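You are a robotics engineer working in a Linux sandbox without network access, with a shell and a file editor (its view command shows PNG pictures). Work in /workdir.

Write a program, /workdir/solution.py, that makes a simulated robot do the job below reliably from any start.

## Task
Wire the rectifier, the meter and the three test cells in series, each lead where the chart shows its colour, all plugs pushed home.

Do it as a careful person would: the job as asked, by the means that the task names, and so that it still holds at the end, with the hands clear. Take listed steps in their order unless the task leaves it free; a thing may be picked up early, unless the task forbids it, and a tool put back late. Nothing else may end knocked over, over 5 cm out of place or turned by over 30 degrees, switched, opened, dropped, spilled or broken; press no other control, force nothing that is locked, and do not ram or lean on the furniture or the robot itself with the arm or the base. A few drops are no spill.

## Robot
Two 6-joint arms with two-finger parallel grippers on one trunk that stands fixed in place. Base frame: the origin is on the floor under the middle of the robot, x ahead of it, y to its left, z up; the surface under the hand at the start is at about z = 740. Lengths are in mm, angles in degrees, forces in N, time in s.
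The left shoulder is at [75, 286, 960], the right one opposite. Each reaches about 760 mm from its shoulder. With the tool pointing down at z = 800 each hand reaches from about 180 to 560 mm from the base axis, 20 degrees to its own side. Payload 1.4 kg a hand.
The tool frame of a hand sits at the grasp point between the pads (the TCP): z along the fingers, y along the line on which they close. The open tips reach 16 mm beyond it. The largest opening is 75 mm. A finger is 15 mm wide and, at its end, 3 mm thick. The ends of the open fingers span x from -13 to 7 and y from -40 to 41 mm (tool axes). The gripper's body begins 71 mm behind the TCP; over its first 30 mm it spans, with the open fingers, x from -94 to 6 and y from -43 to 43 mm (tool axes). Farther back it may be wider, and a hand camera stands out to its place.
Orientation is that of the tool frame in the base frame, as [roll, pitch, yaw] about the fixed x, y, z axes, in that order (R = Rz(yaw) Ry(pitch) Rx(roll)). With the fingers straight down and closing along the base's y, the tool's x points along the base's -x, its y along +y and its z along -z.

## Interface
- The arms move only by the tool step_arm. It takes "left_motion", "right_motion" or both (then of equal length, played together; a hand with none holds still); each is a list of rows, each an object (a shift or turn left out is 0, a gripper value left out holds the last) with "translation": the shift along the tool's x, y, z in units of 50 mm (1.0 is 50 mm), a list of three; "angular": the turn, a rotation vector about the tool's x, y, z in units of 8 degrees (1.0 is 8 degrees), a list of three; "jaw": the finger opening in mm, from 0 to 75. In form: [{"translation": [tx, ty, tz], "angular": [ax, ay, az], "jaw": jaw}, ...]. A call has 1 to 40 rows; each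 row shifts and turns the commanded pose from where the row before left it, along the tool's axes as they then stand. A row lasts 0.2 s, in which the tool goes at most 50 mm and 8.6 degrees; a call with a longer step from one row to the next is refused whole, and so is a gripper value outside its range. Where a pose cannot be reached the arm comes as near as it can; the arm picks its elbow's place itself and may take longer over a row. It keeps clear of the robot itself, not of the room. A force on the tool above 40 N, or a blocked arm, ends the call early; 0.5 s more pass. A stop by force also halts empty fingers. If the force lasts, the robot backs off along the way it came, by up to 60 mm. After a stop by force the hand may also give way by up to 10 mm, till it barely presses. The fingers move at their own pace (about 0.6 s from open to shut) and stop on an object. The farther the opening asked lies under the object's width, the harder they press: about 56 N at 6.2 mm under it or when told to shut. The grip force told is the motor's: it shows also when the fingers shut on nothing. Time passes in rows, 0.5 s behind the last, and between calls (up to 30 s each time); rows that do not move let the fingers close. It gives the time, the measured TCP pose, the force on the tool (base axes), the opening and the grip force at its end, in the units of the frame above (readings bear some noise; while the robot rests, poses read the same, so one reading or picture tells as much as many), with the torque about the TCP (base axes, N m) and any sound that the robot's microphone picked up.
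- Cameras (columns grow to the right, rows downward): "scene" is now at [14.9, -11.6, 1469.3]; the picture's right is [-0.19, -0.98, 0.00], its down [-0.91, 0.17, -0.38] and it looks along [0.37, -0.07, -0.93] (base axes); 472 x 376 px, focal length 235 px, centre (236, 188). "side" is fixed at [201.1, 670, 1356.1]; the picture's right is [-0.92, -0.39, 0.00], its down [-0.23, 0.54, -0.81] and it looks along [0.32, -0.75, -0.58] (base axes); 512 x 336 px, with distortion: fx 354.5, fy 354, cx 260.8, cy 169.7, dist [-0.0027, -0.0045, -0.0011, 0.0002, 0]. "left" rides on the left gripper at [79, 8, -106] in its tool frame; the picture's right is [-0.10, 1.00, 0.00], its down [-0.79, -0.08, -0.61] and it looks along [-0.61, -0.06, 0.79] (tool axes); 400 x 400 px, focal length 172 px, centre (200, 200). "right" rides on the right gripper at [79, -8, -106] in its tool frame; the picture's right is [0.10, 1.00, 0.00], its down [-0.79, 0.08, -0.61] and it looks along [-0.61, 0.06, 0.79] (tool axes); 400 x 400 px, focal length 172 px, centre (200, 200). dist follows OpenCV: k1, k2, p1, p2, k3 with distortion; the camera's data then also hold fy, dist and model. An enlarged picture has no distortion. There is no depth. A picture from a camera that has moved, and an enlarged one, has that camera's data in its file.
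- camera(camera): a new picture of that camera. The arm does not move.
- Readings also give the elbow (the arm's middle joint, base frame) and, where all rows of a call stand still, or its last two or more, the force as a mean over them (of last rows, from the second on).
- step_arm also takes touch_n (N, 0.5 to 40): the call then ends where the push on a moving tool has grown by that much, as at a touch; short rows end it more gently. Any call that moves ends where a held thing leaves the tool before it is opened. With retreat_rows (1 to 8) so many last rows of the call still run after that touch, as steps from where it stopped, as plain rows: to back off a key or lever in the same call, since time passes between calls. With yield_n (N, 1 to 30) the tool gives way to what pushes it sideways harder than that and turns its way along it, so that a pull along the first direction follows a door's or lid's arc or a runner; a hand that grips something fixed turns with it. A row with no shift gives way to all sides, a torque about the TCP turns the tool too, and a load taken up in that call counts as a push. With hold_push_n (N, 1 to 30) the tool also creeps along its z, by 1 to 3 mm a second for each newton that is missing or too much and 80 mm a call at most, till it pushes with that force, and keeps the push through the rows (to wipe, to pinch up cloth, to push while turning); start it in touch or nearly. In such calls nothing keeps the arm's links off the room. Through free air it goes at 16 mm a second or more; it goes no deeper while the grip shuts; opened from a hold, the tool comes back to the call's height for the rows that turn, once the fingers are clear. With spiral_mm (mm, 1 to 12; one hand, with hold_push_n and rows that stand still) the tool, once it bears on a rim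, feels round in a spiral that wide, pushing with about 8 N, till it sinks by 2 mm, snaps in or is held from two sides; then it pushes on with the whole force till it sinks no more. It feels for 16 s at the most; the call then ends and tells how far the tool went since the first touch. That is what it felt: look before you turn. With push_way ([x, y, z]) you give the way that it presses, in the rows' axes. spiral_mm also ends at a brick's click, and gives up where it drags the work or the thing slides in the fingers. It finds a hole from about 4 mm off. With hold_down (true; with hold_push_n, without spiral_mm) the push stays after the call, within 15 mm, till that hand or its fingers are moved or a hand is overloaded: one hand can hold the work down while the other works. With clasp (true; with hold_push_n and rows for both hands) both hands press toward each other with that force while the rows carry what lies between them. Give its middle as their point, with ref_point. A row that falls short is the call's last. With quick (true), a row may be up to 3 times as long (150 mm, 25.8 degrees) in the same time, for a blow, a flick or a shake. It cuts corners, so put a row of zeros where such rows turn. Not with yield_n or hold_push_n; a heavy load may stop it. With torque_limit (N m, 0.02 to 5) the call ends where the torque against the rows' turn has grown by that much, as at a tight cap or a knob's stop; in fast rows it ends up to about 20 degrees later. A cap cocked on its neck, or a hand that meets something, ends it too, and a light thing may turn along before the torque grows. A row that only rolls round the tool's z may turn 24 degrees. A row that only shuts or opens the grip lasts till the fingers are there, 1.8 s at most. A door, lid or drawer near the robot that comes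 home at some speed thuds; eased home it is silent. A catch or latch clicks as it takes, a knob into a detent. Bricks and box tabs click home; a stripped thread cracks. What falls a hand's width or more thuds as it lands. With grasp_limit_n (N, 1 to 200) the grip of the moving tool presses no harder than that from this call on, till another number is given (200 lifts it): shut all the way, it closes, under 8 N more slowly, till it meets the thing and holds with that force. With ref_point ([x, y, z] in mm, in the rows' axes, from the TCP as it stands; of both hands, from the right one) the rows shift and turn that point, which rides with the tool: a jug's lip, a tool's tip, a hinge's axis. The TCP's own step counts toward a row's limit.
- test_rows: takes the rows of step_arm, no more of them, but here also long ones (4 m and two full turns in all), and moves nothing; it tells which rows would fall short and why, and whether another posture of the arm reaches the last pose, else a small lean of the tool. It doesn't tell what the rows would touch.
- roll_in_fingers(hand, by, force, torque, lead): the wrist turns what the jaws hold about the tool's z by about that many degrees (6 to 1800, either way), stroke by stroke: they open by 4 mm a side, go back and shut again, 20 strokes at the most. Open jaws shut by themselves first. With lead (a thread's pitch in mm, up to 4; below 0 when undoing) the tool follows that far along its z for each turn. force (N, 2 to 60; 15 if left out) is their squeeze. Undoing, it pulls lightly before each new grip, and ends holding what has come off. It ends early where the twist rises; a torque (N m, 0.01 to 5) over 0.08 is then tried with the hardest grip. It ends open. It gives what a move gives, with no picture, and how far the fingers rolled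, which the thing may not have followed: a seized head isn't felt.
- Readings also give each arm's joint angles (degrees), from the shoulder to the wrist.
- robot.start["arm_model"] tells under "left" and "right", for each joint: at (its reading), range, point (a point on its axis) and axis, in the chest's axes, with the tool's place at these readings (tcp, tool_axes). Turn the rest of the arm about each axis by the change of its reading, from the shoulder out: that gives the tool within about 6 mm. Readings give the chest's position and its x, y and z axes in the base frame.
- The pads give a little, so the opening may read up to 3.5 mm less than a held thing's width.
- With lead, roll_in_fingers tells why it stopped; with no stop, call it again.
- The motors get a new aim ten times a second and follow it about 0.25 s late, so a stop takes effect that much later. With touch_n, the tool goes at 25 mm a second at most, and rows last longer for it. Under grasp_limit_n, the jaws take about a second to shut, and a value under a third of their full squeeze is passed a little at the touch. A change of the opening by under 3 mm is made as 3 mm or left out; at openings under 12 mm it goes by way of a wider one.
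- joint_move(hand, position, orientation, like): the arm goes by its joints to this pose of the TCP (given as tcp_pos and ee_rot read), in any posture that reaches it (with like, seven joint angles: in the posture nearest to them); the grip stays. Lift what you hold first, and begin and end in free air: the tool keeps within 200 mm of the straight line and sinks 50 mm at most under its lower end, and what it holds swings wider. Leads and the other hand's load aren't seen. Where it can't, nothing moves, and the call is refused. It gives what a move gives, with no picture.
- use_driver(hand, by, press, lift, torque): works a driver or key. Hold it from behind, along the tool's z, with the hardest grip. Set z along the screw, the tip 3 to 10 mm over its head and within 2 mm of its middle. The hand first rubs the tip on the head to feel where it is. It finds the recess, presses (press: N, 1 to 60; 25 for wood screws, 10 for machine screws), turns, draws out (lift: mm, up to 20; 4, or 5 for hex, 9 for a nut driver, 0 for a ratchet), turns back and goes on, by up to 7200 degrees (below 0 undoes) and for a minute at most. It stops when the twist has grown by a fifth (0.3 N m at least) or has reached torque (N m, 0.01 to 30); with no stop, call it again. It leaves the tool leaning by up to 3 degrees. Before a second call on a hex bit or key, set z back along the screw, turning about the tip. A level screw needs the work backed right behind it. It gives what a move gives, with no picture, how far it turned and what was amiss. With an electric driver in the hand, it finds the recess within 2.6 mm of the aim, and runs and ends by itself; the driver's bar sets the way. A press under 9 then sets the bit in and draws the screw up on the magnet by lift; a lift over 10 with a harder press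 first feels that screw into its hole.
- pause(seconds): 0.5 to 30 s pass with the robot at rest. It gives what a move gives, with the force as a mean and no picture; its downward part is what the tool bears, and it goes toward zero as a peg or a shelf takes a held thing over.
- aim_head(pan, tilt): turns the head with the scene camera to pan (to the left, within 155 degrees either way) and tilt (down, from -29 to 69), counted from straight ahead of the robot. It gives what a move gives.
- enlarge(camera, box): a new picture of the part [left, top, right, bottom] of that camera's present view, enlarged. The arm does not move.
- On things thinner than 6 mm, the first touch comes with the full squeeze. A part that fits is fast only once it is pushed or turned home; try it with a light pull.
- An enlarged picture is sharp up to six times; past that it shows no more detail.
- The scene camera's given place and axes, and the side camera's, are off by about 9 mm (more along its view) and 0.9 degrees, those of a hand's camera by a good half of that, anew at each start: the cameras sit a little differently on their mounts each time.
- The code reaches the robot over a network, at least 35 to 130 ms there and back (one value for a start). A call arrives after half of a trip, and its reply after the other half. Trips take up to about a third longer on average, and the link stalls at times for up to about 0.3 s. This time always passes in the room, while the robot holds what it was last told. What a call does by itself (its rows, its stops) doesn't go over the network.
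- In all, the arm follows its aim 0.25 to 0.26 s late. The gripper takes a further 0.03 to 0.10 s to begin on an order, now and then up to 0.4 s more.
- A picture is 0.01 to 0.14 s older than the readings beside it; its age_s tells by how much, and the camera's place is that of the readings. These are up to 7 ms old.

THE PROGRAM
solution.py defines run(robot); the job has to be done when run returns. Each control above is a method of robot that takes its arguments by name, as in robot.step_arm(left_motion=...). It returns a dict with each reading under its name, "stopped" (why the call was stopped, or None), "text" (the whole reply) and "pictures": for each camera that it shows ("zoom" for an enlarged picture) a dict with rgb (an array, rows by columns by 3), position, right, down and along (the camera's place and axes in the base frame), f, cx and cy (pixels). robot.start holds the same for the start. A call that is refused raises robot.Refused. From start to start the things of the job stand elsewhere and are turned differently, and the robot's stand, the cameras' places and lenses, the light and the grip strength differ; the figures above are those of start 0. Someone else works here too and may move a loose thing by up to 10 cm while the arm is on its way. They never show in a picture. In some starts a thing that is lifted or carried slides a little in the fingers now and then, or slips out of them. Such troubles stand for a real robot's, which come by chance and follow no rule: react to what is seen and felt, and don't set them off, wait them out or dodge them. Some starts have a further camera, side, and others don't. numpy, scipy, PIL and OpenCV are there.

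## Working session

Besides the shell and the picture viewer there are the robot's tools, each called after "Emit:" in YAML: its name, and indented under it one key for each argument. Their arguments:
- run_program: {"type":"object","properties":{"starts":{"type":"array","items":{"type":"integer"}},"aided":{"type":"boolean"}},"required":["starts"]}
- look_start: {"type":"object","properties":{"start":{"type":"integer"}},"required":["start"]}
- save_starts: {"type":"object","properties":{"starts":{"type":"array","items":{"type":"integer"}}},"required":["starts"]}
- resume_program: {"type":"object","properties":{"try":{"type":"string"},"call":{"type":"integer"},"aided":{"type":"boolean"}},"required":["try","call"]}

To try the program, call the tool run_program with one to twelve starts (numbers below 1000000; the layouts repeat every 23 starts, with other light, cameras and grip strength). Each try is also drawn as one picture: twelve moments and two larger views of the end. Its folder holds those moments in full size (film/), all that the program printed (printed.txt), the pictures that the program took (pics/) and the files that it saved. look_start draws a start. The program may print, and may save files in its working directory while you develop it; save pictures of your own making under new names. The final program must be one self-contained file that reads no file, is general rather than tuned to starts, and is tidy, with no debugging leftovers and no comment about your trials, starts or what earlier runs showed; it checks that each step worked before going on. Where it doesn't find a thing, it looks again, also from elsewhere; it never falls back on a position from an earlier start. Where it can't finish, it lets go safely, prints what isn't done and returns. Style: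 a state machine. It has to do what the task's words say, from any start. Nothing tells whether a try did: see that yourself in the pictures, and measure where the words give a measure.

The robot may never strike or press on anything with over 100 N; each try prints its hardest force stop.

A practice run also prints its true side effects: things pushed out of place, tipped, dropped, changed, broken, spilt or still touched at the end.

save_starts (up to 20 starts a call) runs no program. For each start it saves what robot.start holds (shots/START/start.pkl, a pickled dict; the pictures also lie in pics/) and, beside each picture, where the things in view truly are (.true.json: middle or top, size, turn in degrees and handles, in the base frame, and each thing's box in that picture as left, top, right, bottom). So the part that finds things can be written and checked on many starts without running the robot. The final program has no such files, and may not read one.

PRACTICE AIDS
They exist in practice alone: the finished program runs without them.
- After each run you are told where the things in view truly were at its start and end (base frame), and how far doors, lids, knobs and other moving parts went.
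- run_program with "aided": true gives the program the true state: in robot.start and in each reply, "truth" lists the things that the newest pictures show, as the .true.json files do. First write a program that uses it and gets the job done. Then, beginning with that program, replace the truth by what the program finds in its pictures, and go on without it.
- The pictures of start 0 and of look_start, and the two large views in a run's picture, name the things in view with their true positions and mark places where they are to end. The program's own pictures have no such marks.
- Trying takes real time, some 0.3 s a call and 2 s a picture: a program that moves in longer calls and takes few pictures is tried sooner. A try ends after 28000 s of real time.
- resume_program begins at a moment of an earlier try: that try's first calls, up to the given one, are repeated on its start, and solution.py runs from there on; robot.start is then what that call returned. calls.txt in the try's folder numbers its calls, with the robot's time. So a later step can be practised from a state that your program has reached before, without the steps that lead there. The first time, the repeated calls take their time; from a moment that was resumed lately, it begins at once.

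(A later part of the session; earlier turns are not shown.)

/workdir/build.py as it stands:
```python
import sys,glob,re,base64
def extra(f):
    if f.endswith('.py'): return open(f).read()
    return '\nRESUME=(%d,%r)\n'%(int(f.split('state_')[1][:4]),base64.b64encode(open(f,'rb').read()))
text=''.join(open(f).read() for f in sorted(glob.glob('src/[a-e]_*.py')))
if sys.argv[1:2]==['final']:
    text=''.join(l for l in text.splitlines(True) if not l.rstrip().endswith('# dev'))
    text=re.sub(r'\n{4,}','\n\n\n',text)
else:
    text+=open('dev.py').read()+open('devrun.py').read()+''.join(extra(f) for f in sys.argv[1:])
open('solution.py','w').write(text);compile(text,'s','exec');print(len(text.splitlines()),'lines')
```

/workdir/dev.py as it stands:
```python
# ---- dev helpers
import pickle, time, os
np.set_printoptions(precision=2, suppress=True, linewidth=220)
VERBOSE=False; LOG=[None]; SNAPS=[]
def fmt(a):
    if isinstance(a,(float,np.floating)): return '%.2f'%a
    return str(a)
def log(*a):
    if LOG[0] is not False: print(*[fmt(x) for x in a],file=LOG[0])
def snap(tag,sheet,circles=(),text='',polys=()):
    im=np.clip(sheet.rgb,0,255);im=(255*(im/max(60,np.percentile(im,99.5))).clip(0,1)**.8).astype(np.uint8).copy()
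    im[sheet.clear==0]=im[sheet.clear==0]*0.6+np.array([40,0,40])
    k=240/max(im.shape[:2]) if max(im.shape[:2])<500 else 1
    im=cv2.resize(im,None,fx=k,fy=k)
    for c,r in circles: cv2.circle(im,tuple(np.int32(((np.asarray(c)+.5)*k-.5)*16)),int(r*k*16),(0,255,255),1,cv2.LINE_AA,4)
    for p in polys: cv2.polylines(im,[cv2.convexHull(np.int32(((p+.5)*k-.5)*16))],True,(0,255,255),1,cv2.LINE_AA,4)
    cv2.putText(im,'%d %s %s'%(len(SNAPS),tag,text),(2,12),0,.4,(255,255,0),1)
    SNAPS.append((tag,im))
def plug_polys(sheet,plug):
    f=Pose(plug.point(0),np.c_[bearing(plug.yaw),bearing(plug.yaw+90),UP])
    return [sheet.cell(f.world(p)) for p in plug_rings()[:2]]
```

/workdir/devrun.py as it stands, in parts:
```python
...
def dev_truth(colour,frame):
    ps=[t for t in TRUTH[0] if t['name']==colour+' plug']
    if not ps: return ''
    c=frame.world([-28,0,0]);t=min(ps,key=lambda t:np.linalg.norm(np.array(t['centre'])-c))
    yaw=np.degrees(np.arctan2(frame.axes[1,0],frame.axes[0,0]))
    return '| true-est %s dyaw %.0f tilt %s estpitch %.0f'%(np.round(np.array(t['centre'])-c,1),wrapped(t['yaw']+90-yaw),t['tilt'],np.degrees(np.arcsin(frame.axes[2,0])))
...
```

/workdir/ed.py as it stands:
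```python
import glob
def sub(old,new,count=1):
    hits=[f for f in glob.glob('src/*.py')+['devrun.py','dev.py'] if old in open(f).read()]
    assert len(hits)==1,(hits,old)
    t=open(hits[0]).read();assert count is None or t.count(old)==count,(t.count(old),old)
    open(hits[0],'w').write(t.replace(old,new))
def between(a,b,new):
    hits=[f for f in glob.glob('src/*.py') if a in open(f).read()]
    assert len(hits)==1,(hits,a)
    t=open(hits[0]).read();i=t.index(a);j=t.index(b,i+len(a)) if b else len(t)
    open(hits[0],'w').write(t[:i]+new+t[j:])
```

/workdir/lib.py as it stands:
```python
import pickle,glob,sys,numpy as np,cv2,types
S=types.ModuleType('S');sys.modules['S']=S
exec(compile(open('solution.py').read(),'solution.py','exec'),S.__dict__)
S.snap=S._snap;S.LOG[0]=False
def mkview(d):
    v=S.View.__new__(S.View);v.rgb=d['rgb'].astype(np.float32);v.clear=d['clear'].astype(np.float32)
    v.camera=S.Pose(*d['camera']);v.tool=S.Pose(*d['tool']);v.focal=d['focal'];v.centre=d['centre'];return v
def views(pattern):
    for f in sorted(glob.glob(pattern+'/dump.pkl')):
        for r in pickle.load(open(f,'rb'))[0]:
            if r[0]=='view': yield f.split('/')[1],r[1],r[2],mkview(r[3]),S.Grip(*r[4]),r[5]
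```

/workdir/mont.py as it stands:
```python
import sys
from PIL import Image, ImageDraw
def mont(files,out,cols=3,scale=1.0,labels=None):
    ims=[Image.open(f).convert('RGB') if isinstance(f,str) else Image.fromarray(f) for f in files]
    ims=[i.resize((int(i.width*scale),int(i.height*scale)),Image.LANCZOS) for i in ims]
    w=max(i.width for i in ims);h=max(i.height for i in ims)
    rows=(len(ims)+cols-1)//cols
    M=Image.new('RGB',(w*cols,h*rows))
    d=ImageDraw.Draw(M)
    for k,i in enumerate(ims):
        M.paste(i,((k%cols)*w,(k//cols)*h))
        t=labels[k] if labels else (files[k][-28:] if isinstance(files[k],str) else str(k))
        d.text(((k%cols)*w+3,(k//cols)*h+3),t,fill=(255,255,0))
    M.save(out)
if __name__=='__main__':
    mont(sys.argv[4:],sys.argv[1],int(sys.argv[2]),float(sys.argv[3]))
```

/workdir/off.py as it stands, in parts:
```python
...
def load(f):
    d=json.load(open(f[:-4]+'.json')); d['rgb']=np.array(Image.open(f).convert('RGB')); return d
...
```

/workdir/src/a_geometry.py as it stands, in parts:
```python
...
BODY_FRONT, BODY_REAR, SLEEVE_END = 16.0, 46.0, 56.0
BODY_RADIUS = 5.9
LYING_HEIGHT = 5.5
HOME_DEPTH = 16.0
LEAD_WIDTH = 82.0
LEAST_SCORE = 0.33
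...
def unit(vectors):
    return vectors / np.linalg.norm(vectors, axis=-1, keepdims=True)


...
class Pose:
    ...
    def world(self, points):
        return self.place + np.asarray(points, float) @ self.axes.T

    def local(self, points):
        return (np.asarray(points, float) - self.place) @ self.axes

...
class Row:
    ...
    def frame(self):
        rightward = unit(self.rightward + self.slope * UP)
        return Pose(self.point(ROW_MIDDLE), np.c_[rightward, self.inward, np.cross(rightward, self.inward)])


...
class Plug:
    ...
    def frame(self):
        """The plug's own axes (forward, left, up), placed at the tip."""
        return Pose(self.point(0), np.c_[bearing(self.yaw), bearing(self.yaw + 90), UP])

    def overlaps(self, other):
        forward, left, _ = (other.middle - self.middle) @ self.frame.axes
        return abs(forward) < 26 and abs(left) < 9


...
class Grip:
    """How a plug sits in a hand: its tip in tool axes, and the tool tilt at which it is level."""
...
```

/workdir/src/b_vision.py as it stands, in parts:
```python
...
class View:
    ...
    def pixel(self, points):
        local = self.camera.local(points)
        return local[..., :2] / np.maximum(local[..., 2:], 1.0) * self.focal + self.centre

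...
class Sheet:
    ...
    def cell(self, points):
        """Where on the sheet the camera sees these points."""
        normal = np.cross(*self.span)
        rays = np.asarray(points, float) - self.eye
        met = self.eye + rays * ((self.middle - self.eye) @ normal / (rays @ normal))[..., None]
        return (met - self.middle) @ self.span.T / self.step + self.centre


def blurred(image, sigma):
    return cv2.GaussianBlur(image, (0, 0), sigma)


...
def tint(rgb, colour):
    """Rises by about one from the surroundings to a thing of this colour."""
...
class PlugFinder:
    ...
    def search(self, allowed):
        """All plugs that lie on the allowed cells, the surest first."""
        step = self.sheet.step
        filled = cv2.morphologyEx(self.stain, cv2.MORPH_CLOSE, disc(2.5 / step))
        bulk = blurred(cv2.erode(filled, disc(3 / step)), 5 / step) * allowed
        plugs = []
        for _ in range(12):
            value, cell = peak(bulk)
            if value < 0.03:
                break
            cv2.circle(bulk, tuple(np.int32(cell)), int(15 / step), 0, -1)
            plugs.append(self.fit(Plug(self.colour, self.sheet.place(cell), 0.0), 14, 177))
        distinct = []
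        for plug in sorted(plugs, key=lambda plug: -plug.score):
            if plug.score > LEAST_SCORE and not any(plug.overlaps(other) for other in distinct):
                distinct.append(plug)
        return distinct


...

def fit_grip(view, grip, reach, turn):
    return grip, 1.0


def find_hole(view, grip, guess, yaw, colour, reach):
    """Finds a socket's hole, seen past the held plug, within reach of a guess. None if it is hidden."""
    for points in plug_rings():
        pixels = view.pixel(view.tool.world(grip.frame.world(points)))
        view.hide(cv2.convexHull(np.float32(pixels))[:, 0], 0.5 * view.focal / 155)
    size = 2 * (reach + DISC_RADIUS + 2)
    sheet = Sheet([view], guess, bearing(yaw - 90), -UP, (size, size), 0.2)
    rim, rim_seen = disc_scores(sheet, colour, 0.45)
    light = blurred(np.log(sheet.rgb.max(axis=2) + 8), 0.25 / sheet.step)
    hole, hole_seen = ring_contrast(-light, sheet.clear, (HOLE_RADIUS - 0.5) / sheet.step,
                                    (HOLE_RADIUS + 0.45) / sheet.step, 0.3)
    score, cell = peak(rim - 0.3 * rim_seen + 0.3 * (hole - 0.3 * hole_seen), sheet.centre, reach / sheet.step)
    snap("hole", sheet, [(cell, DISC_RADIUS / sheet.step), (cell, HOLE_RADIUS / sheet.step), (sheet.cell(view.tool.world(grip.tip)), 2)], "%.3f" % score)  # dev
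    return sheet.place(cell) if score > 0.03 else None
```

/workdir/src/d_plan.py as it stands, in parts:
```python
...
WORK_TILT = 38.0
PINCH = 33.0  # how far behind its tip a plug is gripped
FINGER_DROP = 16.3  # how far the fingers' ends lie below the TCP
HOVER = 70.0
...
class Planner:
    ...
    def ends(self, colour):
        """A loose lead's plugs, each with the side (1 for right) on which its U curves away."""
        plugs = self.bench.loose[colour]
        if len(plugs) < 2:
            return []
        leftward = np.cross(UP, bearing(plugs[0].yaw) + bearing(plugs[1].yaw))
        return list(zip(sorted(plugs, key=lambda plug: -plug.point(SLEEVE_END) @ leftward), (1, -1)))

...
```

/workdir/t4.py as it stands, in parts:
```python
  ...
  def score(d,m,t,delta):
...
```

View /workdir/v/a.png

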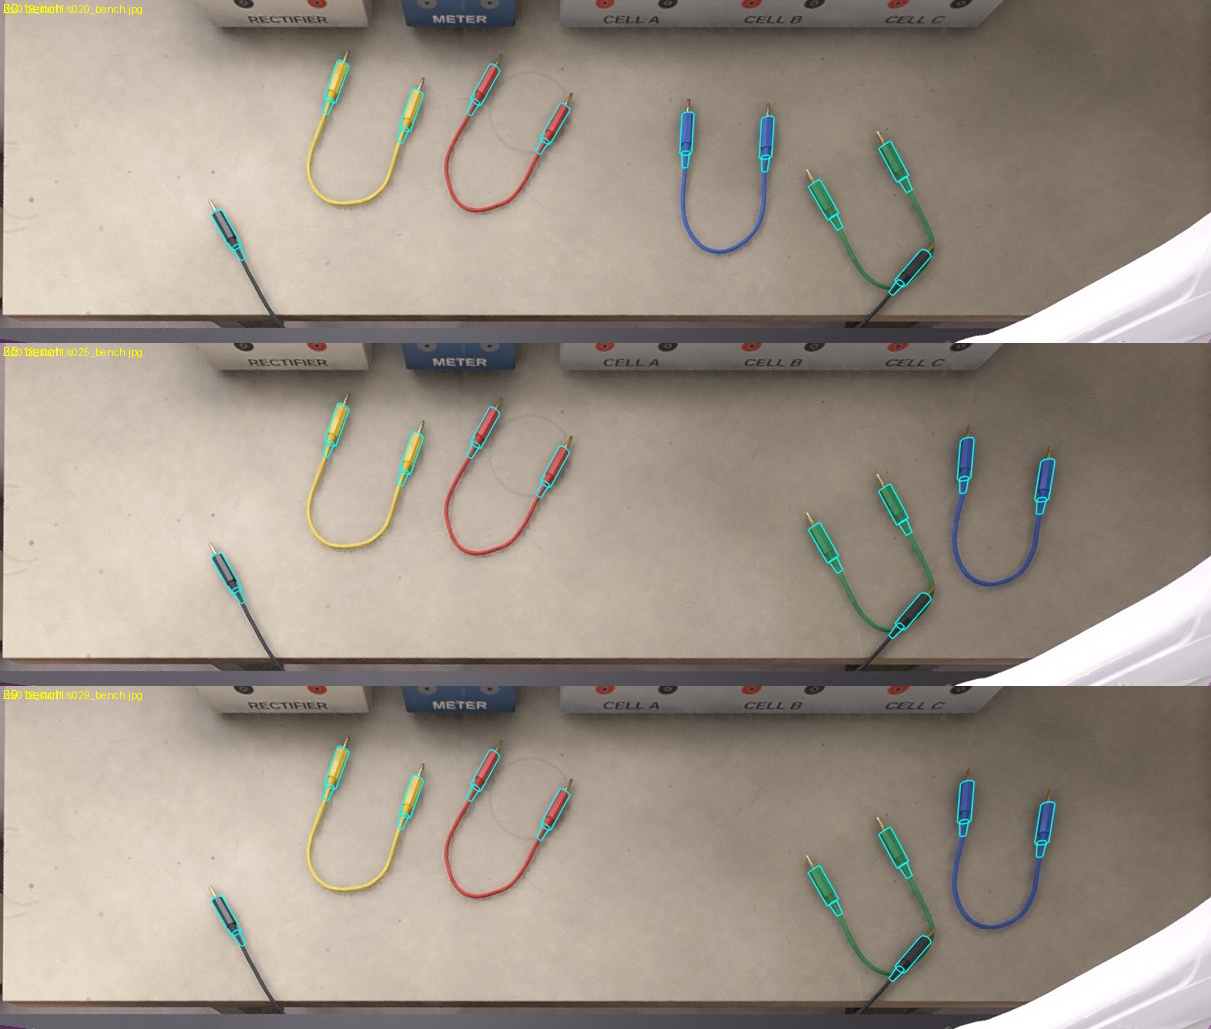

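```bash
cd /workdir && grep -E "^(bench|plan|TROUBLE| touch| grip)" runs/018_start1/log.txt | head -32 | sed -E "s/bench seated.*\('green', (.*)\('blue'.*\('blue[^)]*\)/bench green \1/" | cut -c1-190
```

```text
bench green [638, -137], 27, 0.6)  ('black', [658, -244], -42, 0.82) ('black', [-29, -206], 28, 0.82)
plan right blue [ 431. -109.] -4 -> 710.00 None rest 1 cost 1.29 tilt 38.00 skew 0 jaw 30.00
 touch 5 above target [-0.56 -0.11  5.31] floor 740.31
 touch 5 above target [ 0.21 -0.06  5.  ] floor 740.31
 grip Grip(colour='blue', tip=array([-28.95,  -0.  ,  37.85]), tilt=np.float64(38.8462867009858)) 9.90
bench green [638, -137], 27, 0.61)  ('black', [658, -244], -42, 0.82) ('black', [-29, -206], 28, 0.82)
plan right green [ 638. -137.] 27 -> 485.00 6 rest -1 cost 0.11 tilt 38.00 skew 0 jaw 30.00
 touch 5 above target [-0.01  0.69  6.08] floor 741.24
TROUBLE PICK the green plug is not where it was
bench green [638, -137], 27, 0.6)  ('black', [658, -244], -42, 0.82) ('black', [-29, -205], 28, 0.82)
plan right green [ 568. -175.] 28 -> 405.00 5 rest 1 cost 0.56 tilt 38.00 skew 12 jaw 30.00
TROUBLE PICK the green plug is not where it was
bench green [638, -137], 27, 0.6)  ('black', [658, -244], -42, 0.83) ('black', [-29, -206], 28, 0.82)
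plan right green [ 638. -137.] 27 -> 485.00 6 rest -1 cost 8.79 tilt 38.00 skew 12 jaw 30.00
 touch 5 above target [-0.83  0.53  6.11] floor 741.26
TROUBLE PICK the green plug is not where it was
bench green [638, -137], 27, 0.61)  ('black', [658, -244], -42, 0.83) ('black', [-29, -206], 28, 0.82)
plan right green [ 568. -175.] 28 -> 405.00 5 rest 1 cost 8.80 tilt 34.00 skew 0 jaw 30.00
 touch 5 above target [-0.98  0.28  5.91] floor 741.06
 touch 5 above target [0.76 0.22 5.61] floor 741.68
TROUBLE PICK the green plug is not where it was
bench green [638, -137], 27, 0.6)  ('black', [658, -244], -42, 0.83) ('black', [-29, -206], 28, 0.82)
plan right green [ 638. -137.] 27 -> 485.00 6 rest -1 cost 16.68 tilt 38.00 skew -12 jaw 30.00
 touch 5 above target [0.2  0.42 5.64] floor 740.79
 touch 5 above target [-0.42  1.48  5.01] floor 740.80
 grip Grip(colour='green', tip=array([-29.13,  -0.  ,  37.45]), tilt=np.float64(38.356950163784795)) 9.90
bench green [496, 1], -3, 0.62)  ('black', [-28, -205], 27, 0.81) ('black', [647, -270], -60, 0.79)
plan right blue [ 789. -113.] -10 -> 625.00 8 rest -1 cost 0.34 tilt 38.00 skew 0 jaw 30.00
 touch 5 above target [-0.38 -0.63  6.06] floor 741.54
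 touch 5 above target [ 0.36 -0.15  5.66] floor 742.20
 grip Grip(colour='blue', tip=array([-27.5 ,   0.  ,  36.06]), tilt=np.float64(38.17614164604534)) 9.90
bench seated {8: 16.9, 6: 16.8} ('red', [300, -99], -32, 0.7) ('red', [230, -60], -30, 0.7) ('yellow', [81, -57], -21, 0.67) ('yellow', [156, -86], -22, 0.65) ('green', [496, 1], -3, 0.61) (
```

```bash
cd /workdir && cat > t12.py <<'E'
import json,glob,numpy as np,cv2
from mont import mont
ims=[]
COL=dict(red=(220,30,30),yellow=(200,170,0),green=(0,150,40),blue=(30,60,220),black=(0,0,0))
for s in range(23):
    T=json.load(open(glob.glob(f'shots/{s}/pics/*scene.true.json')[0]))
    T=T if isinstance(T,list) else T.get('things',T)
    if s==0: print([t['name'] for t in T])
    im=np.full((200,460,3),255,np.uint8)
    P=lambda p:(int((500-p[1])*.42),int((600-p[0])*.42))
    for c in COL:
        ps=[t for t in T if t['name']==c+' plug']
        for t in ps:
            d=np.array([np.cos(np.radians(t['yaw']+90)),np.sin(np.radians(t['yaw']+90))]);m=np.array(t['centre'][:2])
            cv2.line(im,P(m+28*d),P(m-18*d),COL[c],4);cv2.line(im,P(m),P(m-(100 if c!='black' else 80)*d),COL[c],1)
        if c!='black' and len(ps)==2:
            m=np.mean([t['centre'][:2] for t in ps],0)-100*d;n=np.array([-d[1],d[0]])
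            cv2.polylines(im,[np.int32([P(m+40*(np.cos(a)*n-np.sin(a)*d)) for a in np.linspace(0,np.pi,9)])],False,COL[c],1)
    bl=[t for t in T if t['name']=='black lead']
    dev=[t for t in T if 'plug' not in t['name'] and 'lead' not in t['name']]
    cv2.putText(im,'z%d %s'%(bl[0]['centre'][2],[(int(t['centre'][0]),int(t['yaw']+90)) for t in T if t['name']=='black plug']),(60,14),0,.45,(0,0,0),1)
    cv2.rectangle(im,(0,0),(459,199),(150,150,150),1)
    ims.append(im)
mont(ims,'v/a.png',4,.85)
E
python3 t12.py
```

```text
['red lead', 'red plug', 'red plug', 'yellow lead', 'yellow plug', 'yellow plug', 'green lead', 'green plug', 'green plug', 'blue lead', 'blue plug', 'blue plug', 'black lead', 'black plug', 'black plug']
```

View /workdir/v/a.png

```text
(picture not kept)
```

```bash
cd /workdir && cat > p4.py <<'E'
from ed import *
# --- vision
sub('''            if plug.score > LEAST_SCORE and not any(plug.overlaps(other) for other in distinct):
''','''            on_allowed = cv2.getRectSubPix(allowed, (1, 1), tuple(self.sheet.cell(plug.middle)))[0, 0]
            if on_allowed and plug.score > LEAST_SCORE and not any(plug.overlaps(other) for other in distinct):
''')
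between('def fit_grip(view','def find_hole(','''def fit_grip(view, grip):
    """Refits a held plug by the rims of its body's two ends. Gives the grip and its score."""
    arcs = ((BODY_FRONT, np.linspace(35, 145, 16)), (BODY_REAR, np.r_[np.linspace(35, 145, 10), 215, 225, 235, 305, 315, 325]))
    rims, onward = (np.vstack([np.c_[np.full(len(angles), PINCH - behind), 5.65 * np.cos(np.radians(angles + turn)),
                                     5.65 * np.sin(np.radians(angles + turn))] for behind, angles in arcs])
                    for turn in (0, 1))
    pinch = Pose(grip.frame.world([-PINCH, 0, 0]), grip.frame.axes)
    normals = unit(view.pixel((view.tool @ pinch).world(onward)) - view.pixel((view.tool @ pinch).world(rims))) @ [[0, 1], [-1, 0]]
    best = np.zeros(4)  # shifts forward, to the left and up, and the pitch
    for sigma, steps, counts in ((0.4, (0, 0.6, 0.4, 1.5), (0, 2, 15, 14)), (0.22, (1.0, 0.25, 0.2, 0.6), (5, 2, 8, 3))):
        pixels = sigma * view.focal / 135
        slopes = [slope * pixels / 0.4 for slope in np.gradient(blurred(np.log(view.rgb + 8), pixels), axis=(1, 0))]
        trials = best + steps * np.array(list(itertools.product(*(range(-n, n + 1) for n in counts))))
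        turns = Rotation.from_euler("y", -trials[:, 3:], degrees=True).as_matrix()
        where = np.float32(view.pixel((view.tool @ pinch).world(rims @ turns.transpose(0, 2, 1) + trials[:, None, :3])))
        contrast = np.linalg.norm(sum(cv2.remap(slope, where, None, cv2.INTER_LINEAR) * normal[:, None]
                                      for slope, normal in zip(slopes, normals.T)), axis=2)
        scores = (contrast / np.hypot(contrast, 0.25)).mean(axis=1)
        chosen = np.argmax(scores - 0.012 * np.log1p((trials / [3.0, 1.0, 0.8, 2.5]) ** 2).sum(axis=1))
        best = trials[chosen]
    log("  grip fit", best, scores[chosen], scores[np.argmin(np.abs(trials).sum(1))])  # dev
    FIT[:] = [best, where[chosen]]  # dev
    tip = best[:3] + turns[chosen] @ [PINCH, 0, 0]
    return Grip(grip.colour, pinch.world(tip), grip.tilt - best[3]), scores[chosen]


''')
sub('PINCH = 33.0  # how far behind its tip a plug is gripped\n','')
sub('LYING_HEIGHT = 5.5\n','LYING_HEIGHT = 5.5\nPINCH = 33.0  # where it is gripped\n')
sub('VERBOSE=False;','FIT=[];VERBOSE=False;')
E
python3 p4.py && python3 build.py && cat > t11.py <<'E'
from lib import *
from mont import mont
ims=[];lab=[];n={}
pat=sys.argv[1];back=float(sys.argv[2]) if len(sys.argv)>2 else 0
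for run,tag,hand,v,g,T in views(pat):
    if tag not in('lying','grip'): continue
    if tag=='lying': k=0
    k+=1
    if k>2: continue
    g.tip=g.frame.world([-back,0,0])
    g2,sc=S.fit_grip(v,g);b,P=S.FIT
    print(run[4:],hand[0],g.colour[:3],tag,b,'%.2f'%sc,'tip',g.frame.local(g2.tip),S.dev_truth(g.colour,v.tool@g2.frame) if (S.TRUTH.__setitem__(0,T) or 1) else '')
    im=np.clip(v.rgb*1.4,0,255).astype(np.uint8).copy()
    for p in P: cv2.circle(im,tuple(np.int32(p*16)),16,(0,255,255),-1,cv2.LINE_AA,4)
    c=P.mean(0);ims.append(cv2.getRectSubPix(im,(140,190),(float(c[0]),float(c[1]))));lab.append('%s %.1f %.1f'%(run[9:],b[2],b[3]))
mont(ims[:40],'v/a.png',10,1.05,lab)
E
python3 t11.py 'runs/018*' 5
```

```text
1479 lines
start0 r blu lying [ 5.  -0.5  0.2  0.6] 0.82 tip [ 5.   -0.5   0.55] | true-est [16.2  6.  -1.9] dyaw -2 tilt 91 estpitch 1
start1 r blu lying [ -3.    1.2   0.4 -16.5] 0.85 tip [-4.36  1.2  -8.97] | true-est [32.3  5.7  1.3] dyaw -1 tilt 90 estpitch -16
start1 r gre lying [  0.    1.2  -0.8 -14.7] 0.82 tip [-1.08  1.2  -9.17] | true-est [34.2  8.4  1.6] dyaw 2 tilt 91 estpitch -15
start1 r gre grip [ -2.    1.2  -0.4 -14.7] 0.78 tip [-3.08  1.2  -8.77] | true-est [32.4  8.5  2.1] dyaw 1 tilt 91 estpitch -15
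start1 r blu lying [ 3.   -0.35  0.4   3.  ] 0.78 tip [ 2.95 -0.35  2.13] | true-est [32.8  8.8 -2.2] dyaw 1 tilt 91 estpitch 3
start1 r blu grip [ 5.   -0.35  1.   -0.3 ] 0.78 tip [ 5.   -0.35  0.83] | true-est [26.7  8.5 -0.5] dyaw 0 tilt 91 estpitch -0
start1 l yel lying [ 3.   0.   0.  -0.9] 0.80 tip [ 3.    0.   -0.52] | true-est [13.8  3.5  0.1] dyaw 2 tilt 90 estpitch -1
start1 l red lying [ -1.    -1.45  -1.2  -11.1 ] 0.78 tip [-1.62 -1.45 -7.55] | true-est [20.2  3.8  0. ] dyaw 3 tilt 90 estpitch -11
start1 l red grip [ 4.   0.   0.  -1.5] 0.79 tip [ 3.99  0.   -0.86] | true-est [15.1  5.4 -0.7] dyaw 1 tilt 90 estpitch -2
start1 l yel lying [  0.   -1.7  -0.8 -11.7] 0.80 tip [-0.69 -1.7  -7.49] | true-est [20.2  1.6  2.3] dyaw 3 tilt 89 estpitch -12
start1 r yel lying [  0.     1.45  -0.4  -18.  ] 0.82 tip [ -1.62   1.45 -10.6 ] | true-est [27.   4.3 -0.6] dyaw -1 tilt 90 estpitch -18
start1 r yel grip [ 5.  -0.6  0.8 -1.8] 0.83 tip [ 4.98 -0.6  -0.24] | true-est [21.5  9.6 -2.7] dyaw 0 tilt 89 estpitch -2
start1 r yel lying [  0.     0.25  -0.4  -17.4 ] 0.82 tip [ -1.51   0.25 -10.27] | true-est [29.4  7.1  1. ] dyaw -0 tilt 90 estpitch -17
start1 r yel grip [ 5.  -0.6  1.2 -1.2] 0.84 tip [ 4.99 -0.6   0.51] | true-est [23.4  9.3 -2. ] dyaw 0 tilt 90 estpitch -1
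start1 r yel lying [ 4.  -0.5  1.6 -0.9] 0.91 tip [ 4.   -0.5   1.08] | true-est [20.7  9.  -4.1] dyaw 3 tilt 89 estpitch -1
start1 r yel grip [ 1.   -0.85  3.2  -4.2 ] 0.87 tip [ 0.91 -0.85  0.78] | true-est [22.   9.  -5.2] dyaw 3 tilt 89 estpitch -5
start1 l bla lying [ 3.   -0.85  0.6   0.6 ] 0.84 tip [ 3.   -0.85  0.95] | true-est [17.3 12.1 -2.2] dyaw -1 tilt 90 estpitch 1
start1 l bla grip [ 3.  -0.1  1.  -0.9] 0.80 tip [ 3.   -0.1   0.48] | true-est [18.3  3.  -1.5] dyaw -1 tilt 90 estpitch -1
start3 r blu lying [ 3.   -0.25  0.2   1.2 ] 0.76 tip [ 2.99 -0.25  0.89] | true-est [-5.   2.4 -1.6] dyaw 1 tilt 89 estpitch 1
start3 r gre lying [ 1.   -0.85  0.6   1.5 ] 0.74 tip [ 0.99 -0.85  1.46] | true-est [-2.8  5.2  0.4] dyaw -1 tilt 90 estpitch 2
start3 r gre grip [ 1.  -0.6  2.6 -5.4] 0.78 tip [ 0.85 -0.6  -0.51] | true-est [-4.4  5.2 -4. ] dyaw 0 tilt 90 estpitch -5
start3 r gre lying [ 5.  -0.1  2.4  2.7] 0.80 tip [ 4.96 -0.1   3.95] | true-est [-6.8  2.4 -3.1] dyaw 0 tilt 90 estpitch 3
start3 r gre grip [ 0.  -0.6  3.2 -6. ] 0.78 tip [-0.18 -0.6  -0.25] | true-est [-1.9  4.1 -3.3] dyaw -0 tilt 89 estpitch -6
start3 r gre lying [ 2.   -0.35  5.   10.2 ] 0.79 tip [ 1.48 -0.35 10.84] | true-est [-2.9 -1.2 -5.8] dyaw -1 tilt 90 estpitch 10
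start3 r gre grip [ 5.  -0.6  1.6 -4.2] 0.76 tip [ 4.91 -0.6  -0.82] | true-est [-6.1  4.7 -2.4] dyaw -1 tilt 90 estpitch -4
start9 r blu lying [ 5.   -0.25  0.2  -0.3 ] 0.86 tip [ 5.   -0.25  0.03] | true-est [13.2  8.4 -1.6] dyaw 2 tilt 90 estpitch -0
start9 r gre lying [ 5.  -0.1  0.4 -0.6] 0.80 tip [ 5.   -0.1   0.05] | true-est [19.8 12.   0.4] dyaw 1 tilt 91 estpitch -1
start9 r gre grip [ 5.  -0.1  0.4 -0.9] 0.83 tip [ 5.   -0.1  -0.12] | true-est [15.8 12.9 -0.5] dyaw 1 tilt 91 estpitch -1
start9 r blu lying [ 5.  -0.1  0.4 -0.9] 0.89 tip [ 5.   -0.1  -0.12] | true-est [24.8 12.2  0.2] dyaw 2 tilt 90 estpitch -1
start9 r blu grip [ 5.  -0.1  0.4 -0.9] 0.87 tip [ 5.   -0.1  -0.12] | true-est [17.5 14.3 -0.6] dyaw 1 tilt 90 estpitch -1
start9 r blu lying [5.  0.  0.2 0. ] 0.86 tip [5.  0.  0.2] | true-est [19.1 12.2  1.1] dyaw 2 tilt 91 estpitch 0
start9 r blu grip [ 4.  -0.1  0.4 -0.3] 0.86 tip [ 4.   -0.1   0.23] | true-est [19.5 14.4  0.1] dyaw 2 tilt 90 estpitch -0
start9 r blu lying [ 2.   0.   1.6 -0.9] 0.86 tip [2.   0.   1.08] | true-est [18.7 12.3 -1. ] dyaw 3 tilt 90 estpitch -1
start9 r blu grip [ 4.   0.   0.8 -0.3] 0.85 tip [4.   0.   0.63] | true-est [16.8 13.7 -0.4] dyaw 3 tilt 90 estpitch -1
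start9 r gre lying [-2.   0.  -0.4 -1.5] 0.85 tip [-2.01  0.   -1.26] | true-est [10.8 10.3 -0.9] dyaw 2 tilt 90 estpitch -2
start9 r gre grip [-1.   0.  -0.8 -0.9] 0.90 tip [-1.    0.   -1.32] | true-est [ 9.2 13.6 -1.7] dyaw 2 tilt 90 estpitch -1
start9 r gre lying [ 5.  -0.1  0.4 -0.9] 0.87 tip [ 5.   -0.1  -0.12] | true-est [14.2 12.3  0.6] dyaw 2 tilt 90 estpitch -1
start9 r gre grip [ 4.  -0.1  1.  -1.5] 0.89 tip [ 3.99 -0.1   0.14] | true-est [14.1 13.4 -0.8] dyaw 1 tilt 89 estpitch -1
start9 r gre lying [ 5.   0.   0.  -0.9] 0.88 tip [ 5.    0.   -0.52] | true-est [15.   9.8  0.3] dyaw 2 tilt 90 estpitch -1
start9 r gre grip [ 5.  -0.1  0.  -0.9] 0.88 tip [ 5.   -0.1  -0.52] | true-est [14.1 13.  -0.6] dyaw 1 tilt 89 estpitch -1
start9 l red lying [ 0.   -0.25 -0.2  -0.6 ] 0.82 tip [-0.   -0.25 -0.55] | true-est [ 9.7 11.5 -1.3] dyaw 1 tilt 91 estpitch -1
start9 l yel lying [5.  0.  0.2 0. ] 0.86 tip [5.  0.  0.2] | true-est [5.8 8.5 1.1] dyaw 1 tilt 90 estpitch 0
start9 l yel grip [5.  0.  0.2 0.6] 0.93 tip [5.   0.   0.55] | true-est [ 9.1 10.4 -0.7] dyaw 1 tilt 91 estpitch 0
start9 r yel lying [ 5.  -0.1  0.2 -0.9] 0.91 tip [ 5.   -0.1  -0.32] | true-est [ 8.7 11.6 -2.2] dyaw 2 tilt 90 estpitch -1
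start9 r yel grip [ 5.  -0.1  0.2 -1.2] 0.90 tip [ 4.99 -0.1  -0.49] | true-est [ 8.5 12.3 -2.3] dyaw 1 tilt 89 estpitch -1
start9 r yel lying [ 4.   0.   0.  -1.5] 0.88 tip [ 3.99  0.   -0.86] | true-est [10.3  9.9 -1.4] dyaw 1 tilt 90 estpitch -2
start9 r yel grip [ 4.  -0.1  0.  -1.8] 0.91 tip [ 3.98 -0.1  -1.04] | true-est [ 9.7 12.2 -2.6] dyaw 2 tilt 89 estpitch -2
```

View /workdir/v/a.png

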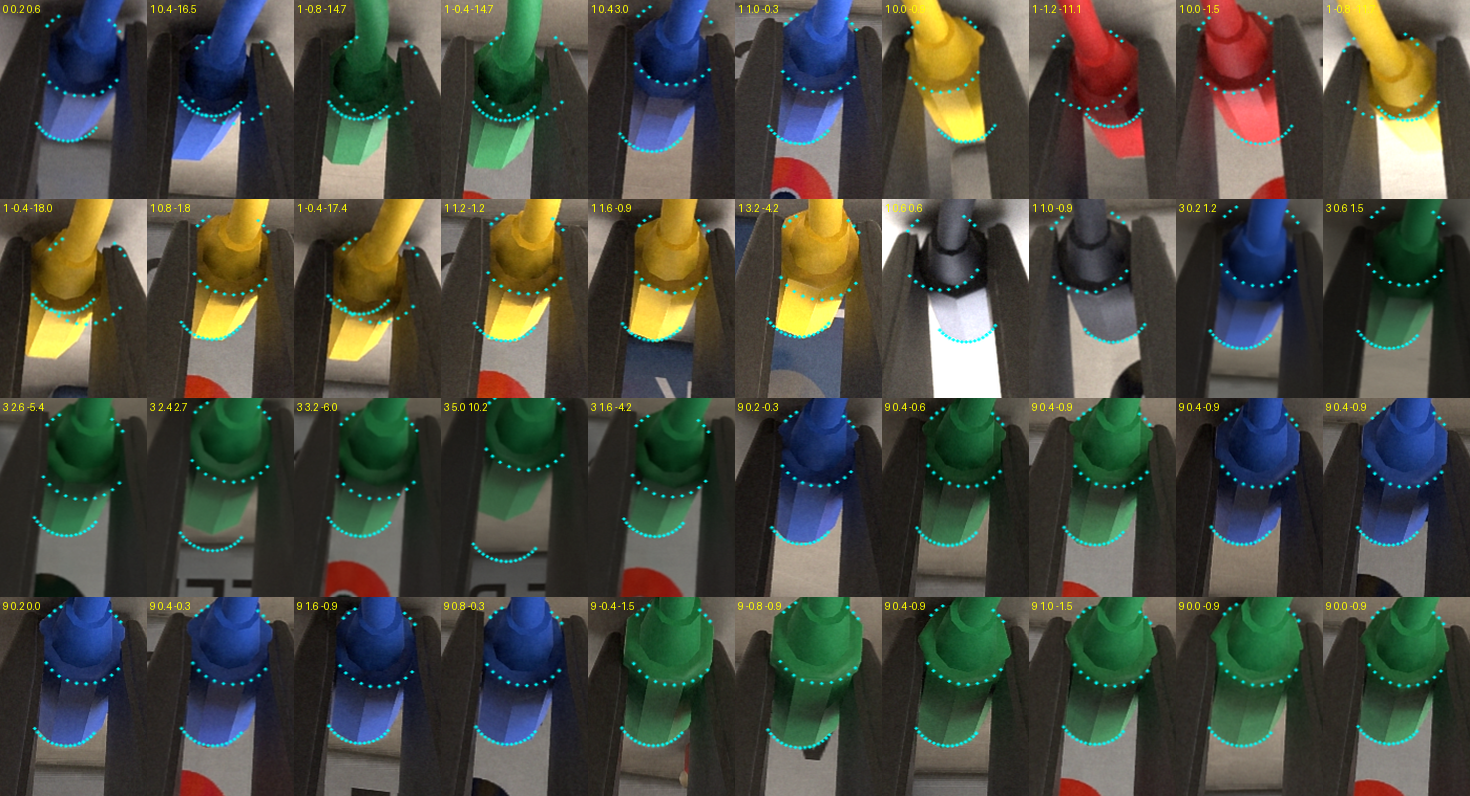

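```bash
cd /workdir && cat > p5.py <<'E'
from ed import *
between('def fit_grip(view','def find_hole(','''def fit_grip(view, grip):
    """Refits a held plug by the rims of its body. Gives the grip and its score.

    The front's upper rim and the rear's lower one stand against other colours; the rear's upper
    rim shows only as a change of light.
    """
    behind = np.repeat([BODY_FRONT, BODY_REAR, BODY_REAR], [15, 10, 10])
    angles = np.radians(np.r_[np.linspace(40, 140, 15), np.linspace(205, 240, 5), np.linspace(300, 335, 5),
                              np.linspace(45, 135, 10)])
    rims, inside = (np.c_[PINCH - behind, radius * np.cos(angles), radius * np.sin(angles)] for radius in (5.65, 5.0))
    pinch = Pose(grip.frame.world([-PINCH, 0, 0]), grip.frame.axes)
    inward = unit(view.pixel((view.tool @ pinch).world(inside)) - view.pixel((view.tool @ pinch).world(rims)))
    rgb = blurred(view.rgb, 1.0)
    paint, light = np.tanh(2 * tint(rgb, grip.colour)), np.log(rgb.max(axis=2) + 8)
    if grip.colour == "black":
        paint = tint(rgb, "black") - 2 * tint(rgb, "grey")
    best = np.zeros(4)  # shifts forward, to the left and up, and the pitch
    for blur, steps, counts in ((0.4, (4, 0.6, 0.4, 1.5), (1, 1, 11, 7)), (0.22, (1.0, 0.25, 0.2, 0.6), (4, 3, 6, 3))):
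        sigma = blur * view.focal / 135
        slopes = np.gradient(blurred(np.dstack([paint, 2 * light]), sigma) * sigma / 0.4, axis=(1, 0))
        trials = best + steps * np.array(list(itertools.product(*(range(-n, n + 1) for n in counts))))
        turns = Rotation.from_euler("y", -trials[:, 3:], degrees=True).as_matrix()
        where = np.float32(view.pixel((view.tool @ pinch).world(rims @ turns.transpose(0, 2, 1) + trials[:, None, :3])))
        rises = sum(cv2.remap(slope, where, None, cv2.INTER_LINEAR) * way[:, None] for slope, way in zip(slopes, inward.T))
        contrast = np.c_[rises[:, :25, 0], np.abs(rises[:, 25:, 1])]
        weights = np.repeat([1.0, 1.0, 0.4], [15, 10, 10]) * view.clear[tuple(np.int32(where[len(where) // 2].T[::-1]))]
        scores = contrast / np.hypot(contrast, 0.4) @ weights / (weights.sum() + 1)
        chosen = np.argmax(scores - 0.015 * np.log1p((trials / [3.0, 1.0, 0.8, 2.5]) ** 2).sum(axis=1))
        best = trials[chosen]
    log("  grip fit", best, scores[chosen])  # dev
    FIT[:] = [best, where[chosen][weights > 0]]  # dev
    tip = best[:3] + turns[chosen] @ [PINCH, 0, 0]
    return Grip(grip.colour, pinch.world(tip), grip.tilt - best[3]), scores[chosen]


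''')
E
python3 p5.py && python3 build.py && python3 t11.py 'runs/018*' 0 | cut -c1-90
```

```text
1488 lines
start0 r blu lying [ 7.  -0.5 -0.4 -0.6] 0.60 tip [ 7.   -0.5  -0.75] | true-est [ 9.2  6.
start1 r blu lying [ 2.   -0.75  0.6  -1.5 ] 0.55 tip [ 1.99 -0.75 -0.26] | true-est [22.1
start1 r gre lying [ 4.    0.25  0.4  -0.3 ] 0.70 tip [4.   0.25 0.23] | true-est [25.   7
start1 r gre grip [ 3.   -0.25  1.   -0.9 ] 0.73 tip [ 3.   -0.25  0.48] | true-est [22.2 
start1 r blu lying [ 4.   0.  -0.2  0. ] 0.71 tip [ 4.   0.  -0.2] | true-est [26.8  9.2 -
start1 r blu grip [4. 0. 0. 0.] 0.73 tip [4. 0. 0.] | true-est [22.7  8.2  0.5] dyaw 0 til
start1 l yel lying [-1.   0.  -0.2 -0.6] 0.66 tip [-1.    0.   -0.55] | true-est [12.9  3.
start1 l red lying [ 0.   0.  -0.2 -1.5] 0.61 tip [-0.01  0.   -1.06] | true-est [14.3  5.
start1 l red grip [ 2.   -0.25 -0.8  -0.9 ] 0.72 tip [ 2.   -0.25 -1.32] | true-est [12.1 
start1 l yel lying [ 4.   -0.25 -0.2  -3.  ] 0.58 tip [ 3.95 -0.25 -1.93] | true-est [11. 
start1 r yel lying [ 4.   -0.25 -0.2  -1.5 ] 0.72 tip [ 3.99 -0.25 -1.06] | true-est [17.7
start1 r yel grip [ 2.   -0.25  0.6  -2.7 ] 0.73 tip [ 1.96 -0.25 -0.95] | true-est [19.5 
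start1 r yel lying [ 4.  -0.6  0.4 -1.8] 0.72 tip [ 3.98 -0.6  -0.64] | true-est [20.1  7.
start1 r yel grip [ 1.  -0.6  1.4 -3. ] 0.76 tip [ 0.95 -0.6  -0.33] | true-est [22.5  9.3
start1 r yel lying [ 2.   -0.25  0.8  -0.6 ] 0.78 tip [ 2.   -0.25  0.45] | true-est [17.8
start1 r yel grip [ 5.   0.   0.  -0.3] 0.76 tip [ 5.    0.   -0.17] | true-est [13.   8.4
start1 l bla lying [-1.   -0.85  0.2   1.2 ] 0.56 tip [-1.01 -0.85  0.89] | true-est [16.8
start1 l bla grip [ 7.  -0.5 -1.2 -0.3] 0.78 tip [ 7.   -0.5  -1.37] | true-est [9.3 3.6 0
start3 r blu lying [ 3.    0.25  0.   -2.7 ] 0.72 tip [ 2.96  0.25 -1.55] | true-est [-10.
start3 r gre lying [ 3.   0.  -0.2 -1.8] 0.61 tip [ 2.98  0.   -1.24] | true-est [-9.4  2.
start3 r gre grip [ 3.   0.  -0.2 -1.8] 0.64 tip [ 2.98  0.   -1.24] | true-est [-11.4   4
start3 r gre lying [ 2.   0.   0.2 -1.5] 0.68 tip [ 1.99  0.   -0.66] | true-est [-8.7  2.
start3 r gre grip [ 6.    0.25 -1.   -0.9 ] 0.71 tip [ 6.    0.25 -1.52] | true-est [-12.9
start3 r gre lying [ 7.   0.  -1.2 -0.9] 0.64 tip [ 7.    0.   -1.72] | true-est [-12.    
start3 r gre grip [ 4.   0.   0.  -2.4] 0.65 tip [ 3.97  0.   -1.38] | true-est [-10.2   4
start9 r blu lying [ 0.   0.   0.  -0.6] 0.75 tip [-0.    0.   -0.35] | true-est [13.2  8.
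start9 r gre lying [ 2.   0.  -0.4  0.6] 0.72 tip [ 2.    0.   -0.05] | true-est [17.8 12.
start9 r gre grip [ 3.   0.  -0.6  0. ] 0.75 tip [ 3.   0.  -0.6] | true-est [12.8 12.9  0
start9 r blu lying [ 2.   0.  -0.2 -0.9] 0.78 tip [ 2.    0.   -0.72] | true-est [22.8 11.
start9 r blu grip [ 2.   0.  -0.2 -0.3] 0.79 tip [ 2.    0.   -0.37] | true-est [15.5 14.2
start9 r blu lying [0.   0.25 0.   0.6 ] 0.77 tip [-0.    0.25  0.35] | true-est [19.1 11.
start9 r blu grip [ 1.   0.  -0.2  0.6] 0.76 tip [1.   0.   0.15] | true-est [17.5 14.4  0
start9 r blu lying [1.   0.25 0.   0.6 ] 0.73 tip [1.   0.25 0.35] | true-est [14.8 11.4  
start9 r blu grip [1.   0.25 0.2  0.  ] 0.79 tip [1.   0.25 0.2 ] | true-est [14.8 13.5  0
start9 r gre lying [-7.   0.  -0.6 -1.2] 0.73 tip [-7.01  0.   -1.29] | true-est [10.8 10.
start9 r gre grip [-6.   0.  -1.  -0.6] 0.73 tip [-6.    0.   -1.35] | true-est [ 9.2 13.6
start9 r gre lying [ 1.   0.   0.2 -0.9] 0.77 tip [ 1.    0.   -0.32] | true-est [13.3 12.
start9 r gre grip [ 0.   0.   0.6 -1.5] 0.78 tip [-0.01  0.   -0.26] | true-est [13.1 13.3
start9 r gre lying [ 0.   0.   0.  -0.9] 0.77 tip [-0.    0.   -0.52] | true-est [15.   9.
start9 r gre grip [ 0.   0.   0.  -1.5] 0.78 tip [-0.01  0.   -0.86] | true-est [14.1 12.9
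start9 l red lying [-6.   0.   0.  -0.6] 0.77 tip [-6.    0.   -0.35] | true-est [10.7 11.
start9 l yel lying [ 2.   -0.25 -0.2   0.6 ] 0.73 tip [ 2.   -0.25  0.15] | true-est [4.1 
start9 l yel grip [ 0.   0.   0.6 -1.5] 0.75 tip [-0.01  0.   -0.26] | true-est [ 9.1 10.4
start9 r yel lying [ 0.   0.   0.  -0.9] 0.77 tip [-0.    0.   -0.52] | true-est [ 8.6 11.
start9 r yel grip [ 1.   0.  -0.2 -1.5] 0.79 tip [ 0.99  0.   -1.06] | true-est [ 7.5 12.2
start9 r yel lying [-1.   -0.25  0.   -1.5 ] 0.77 tip [-1.01 -0.25 -0.86] | true-est [10.5
start9 r yel grip [ 0.   0.  -0.4 -1.5] 0.79 tip [-0.01  0.   -1.26] | true-est [ 8.7 12.1
```

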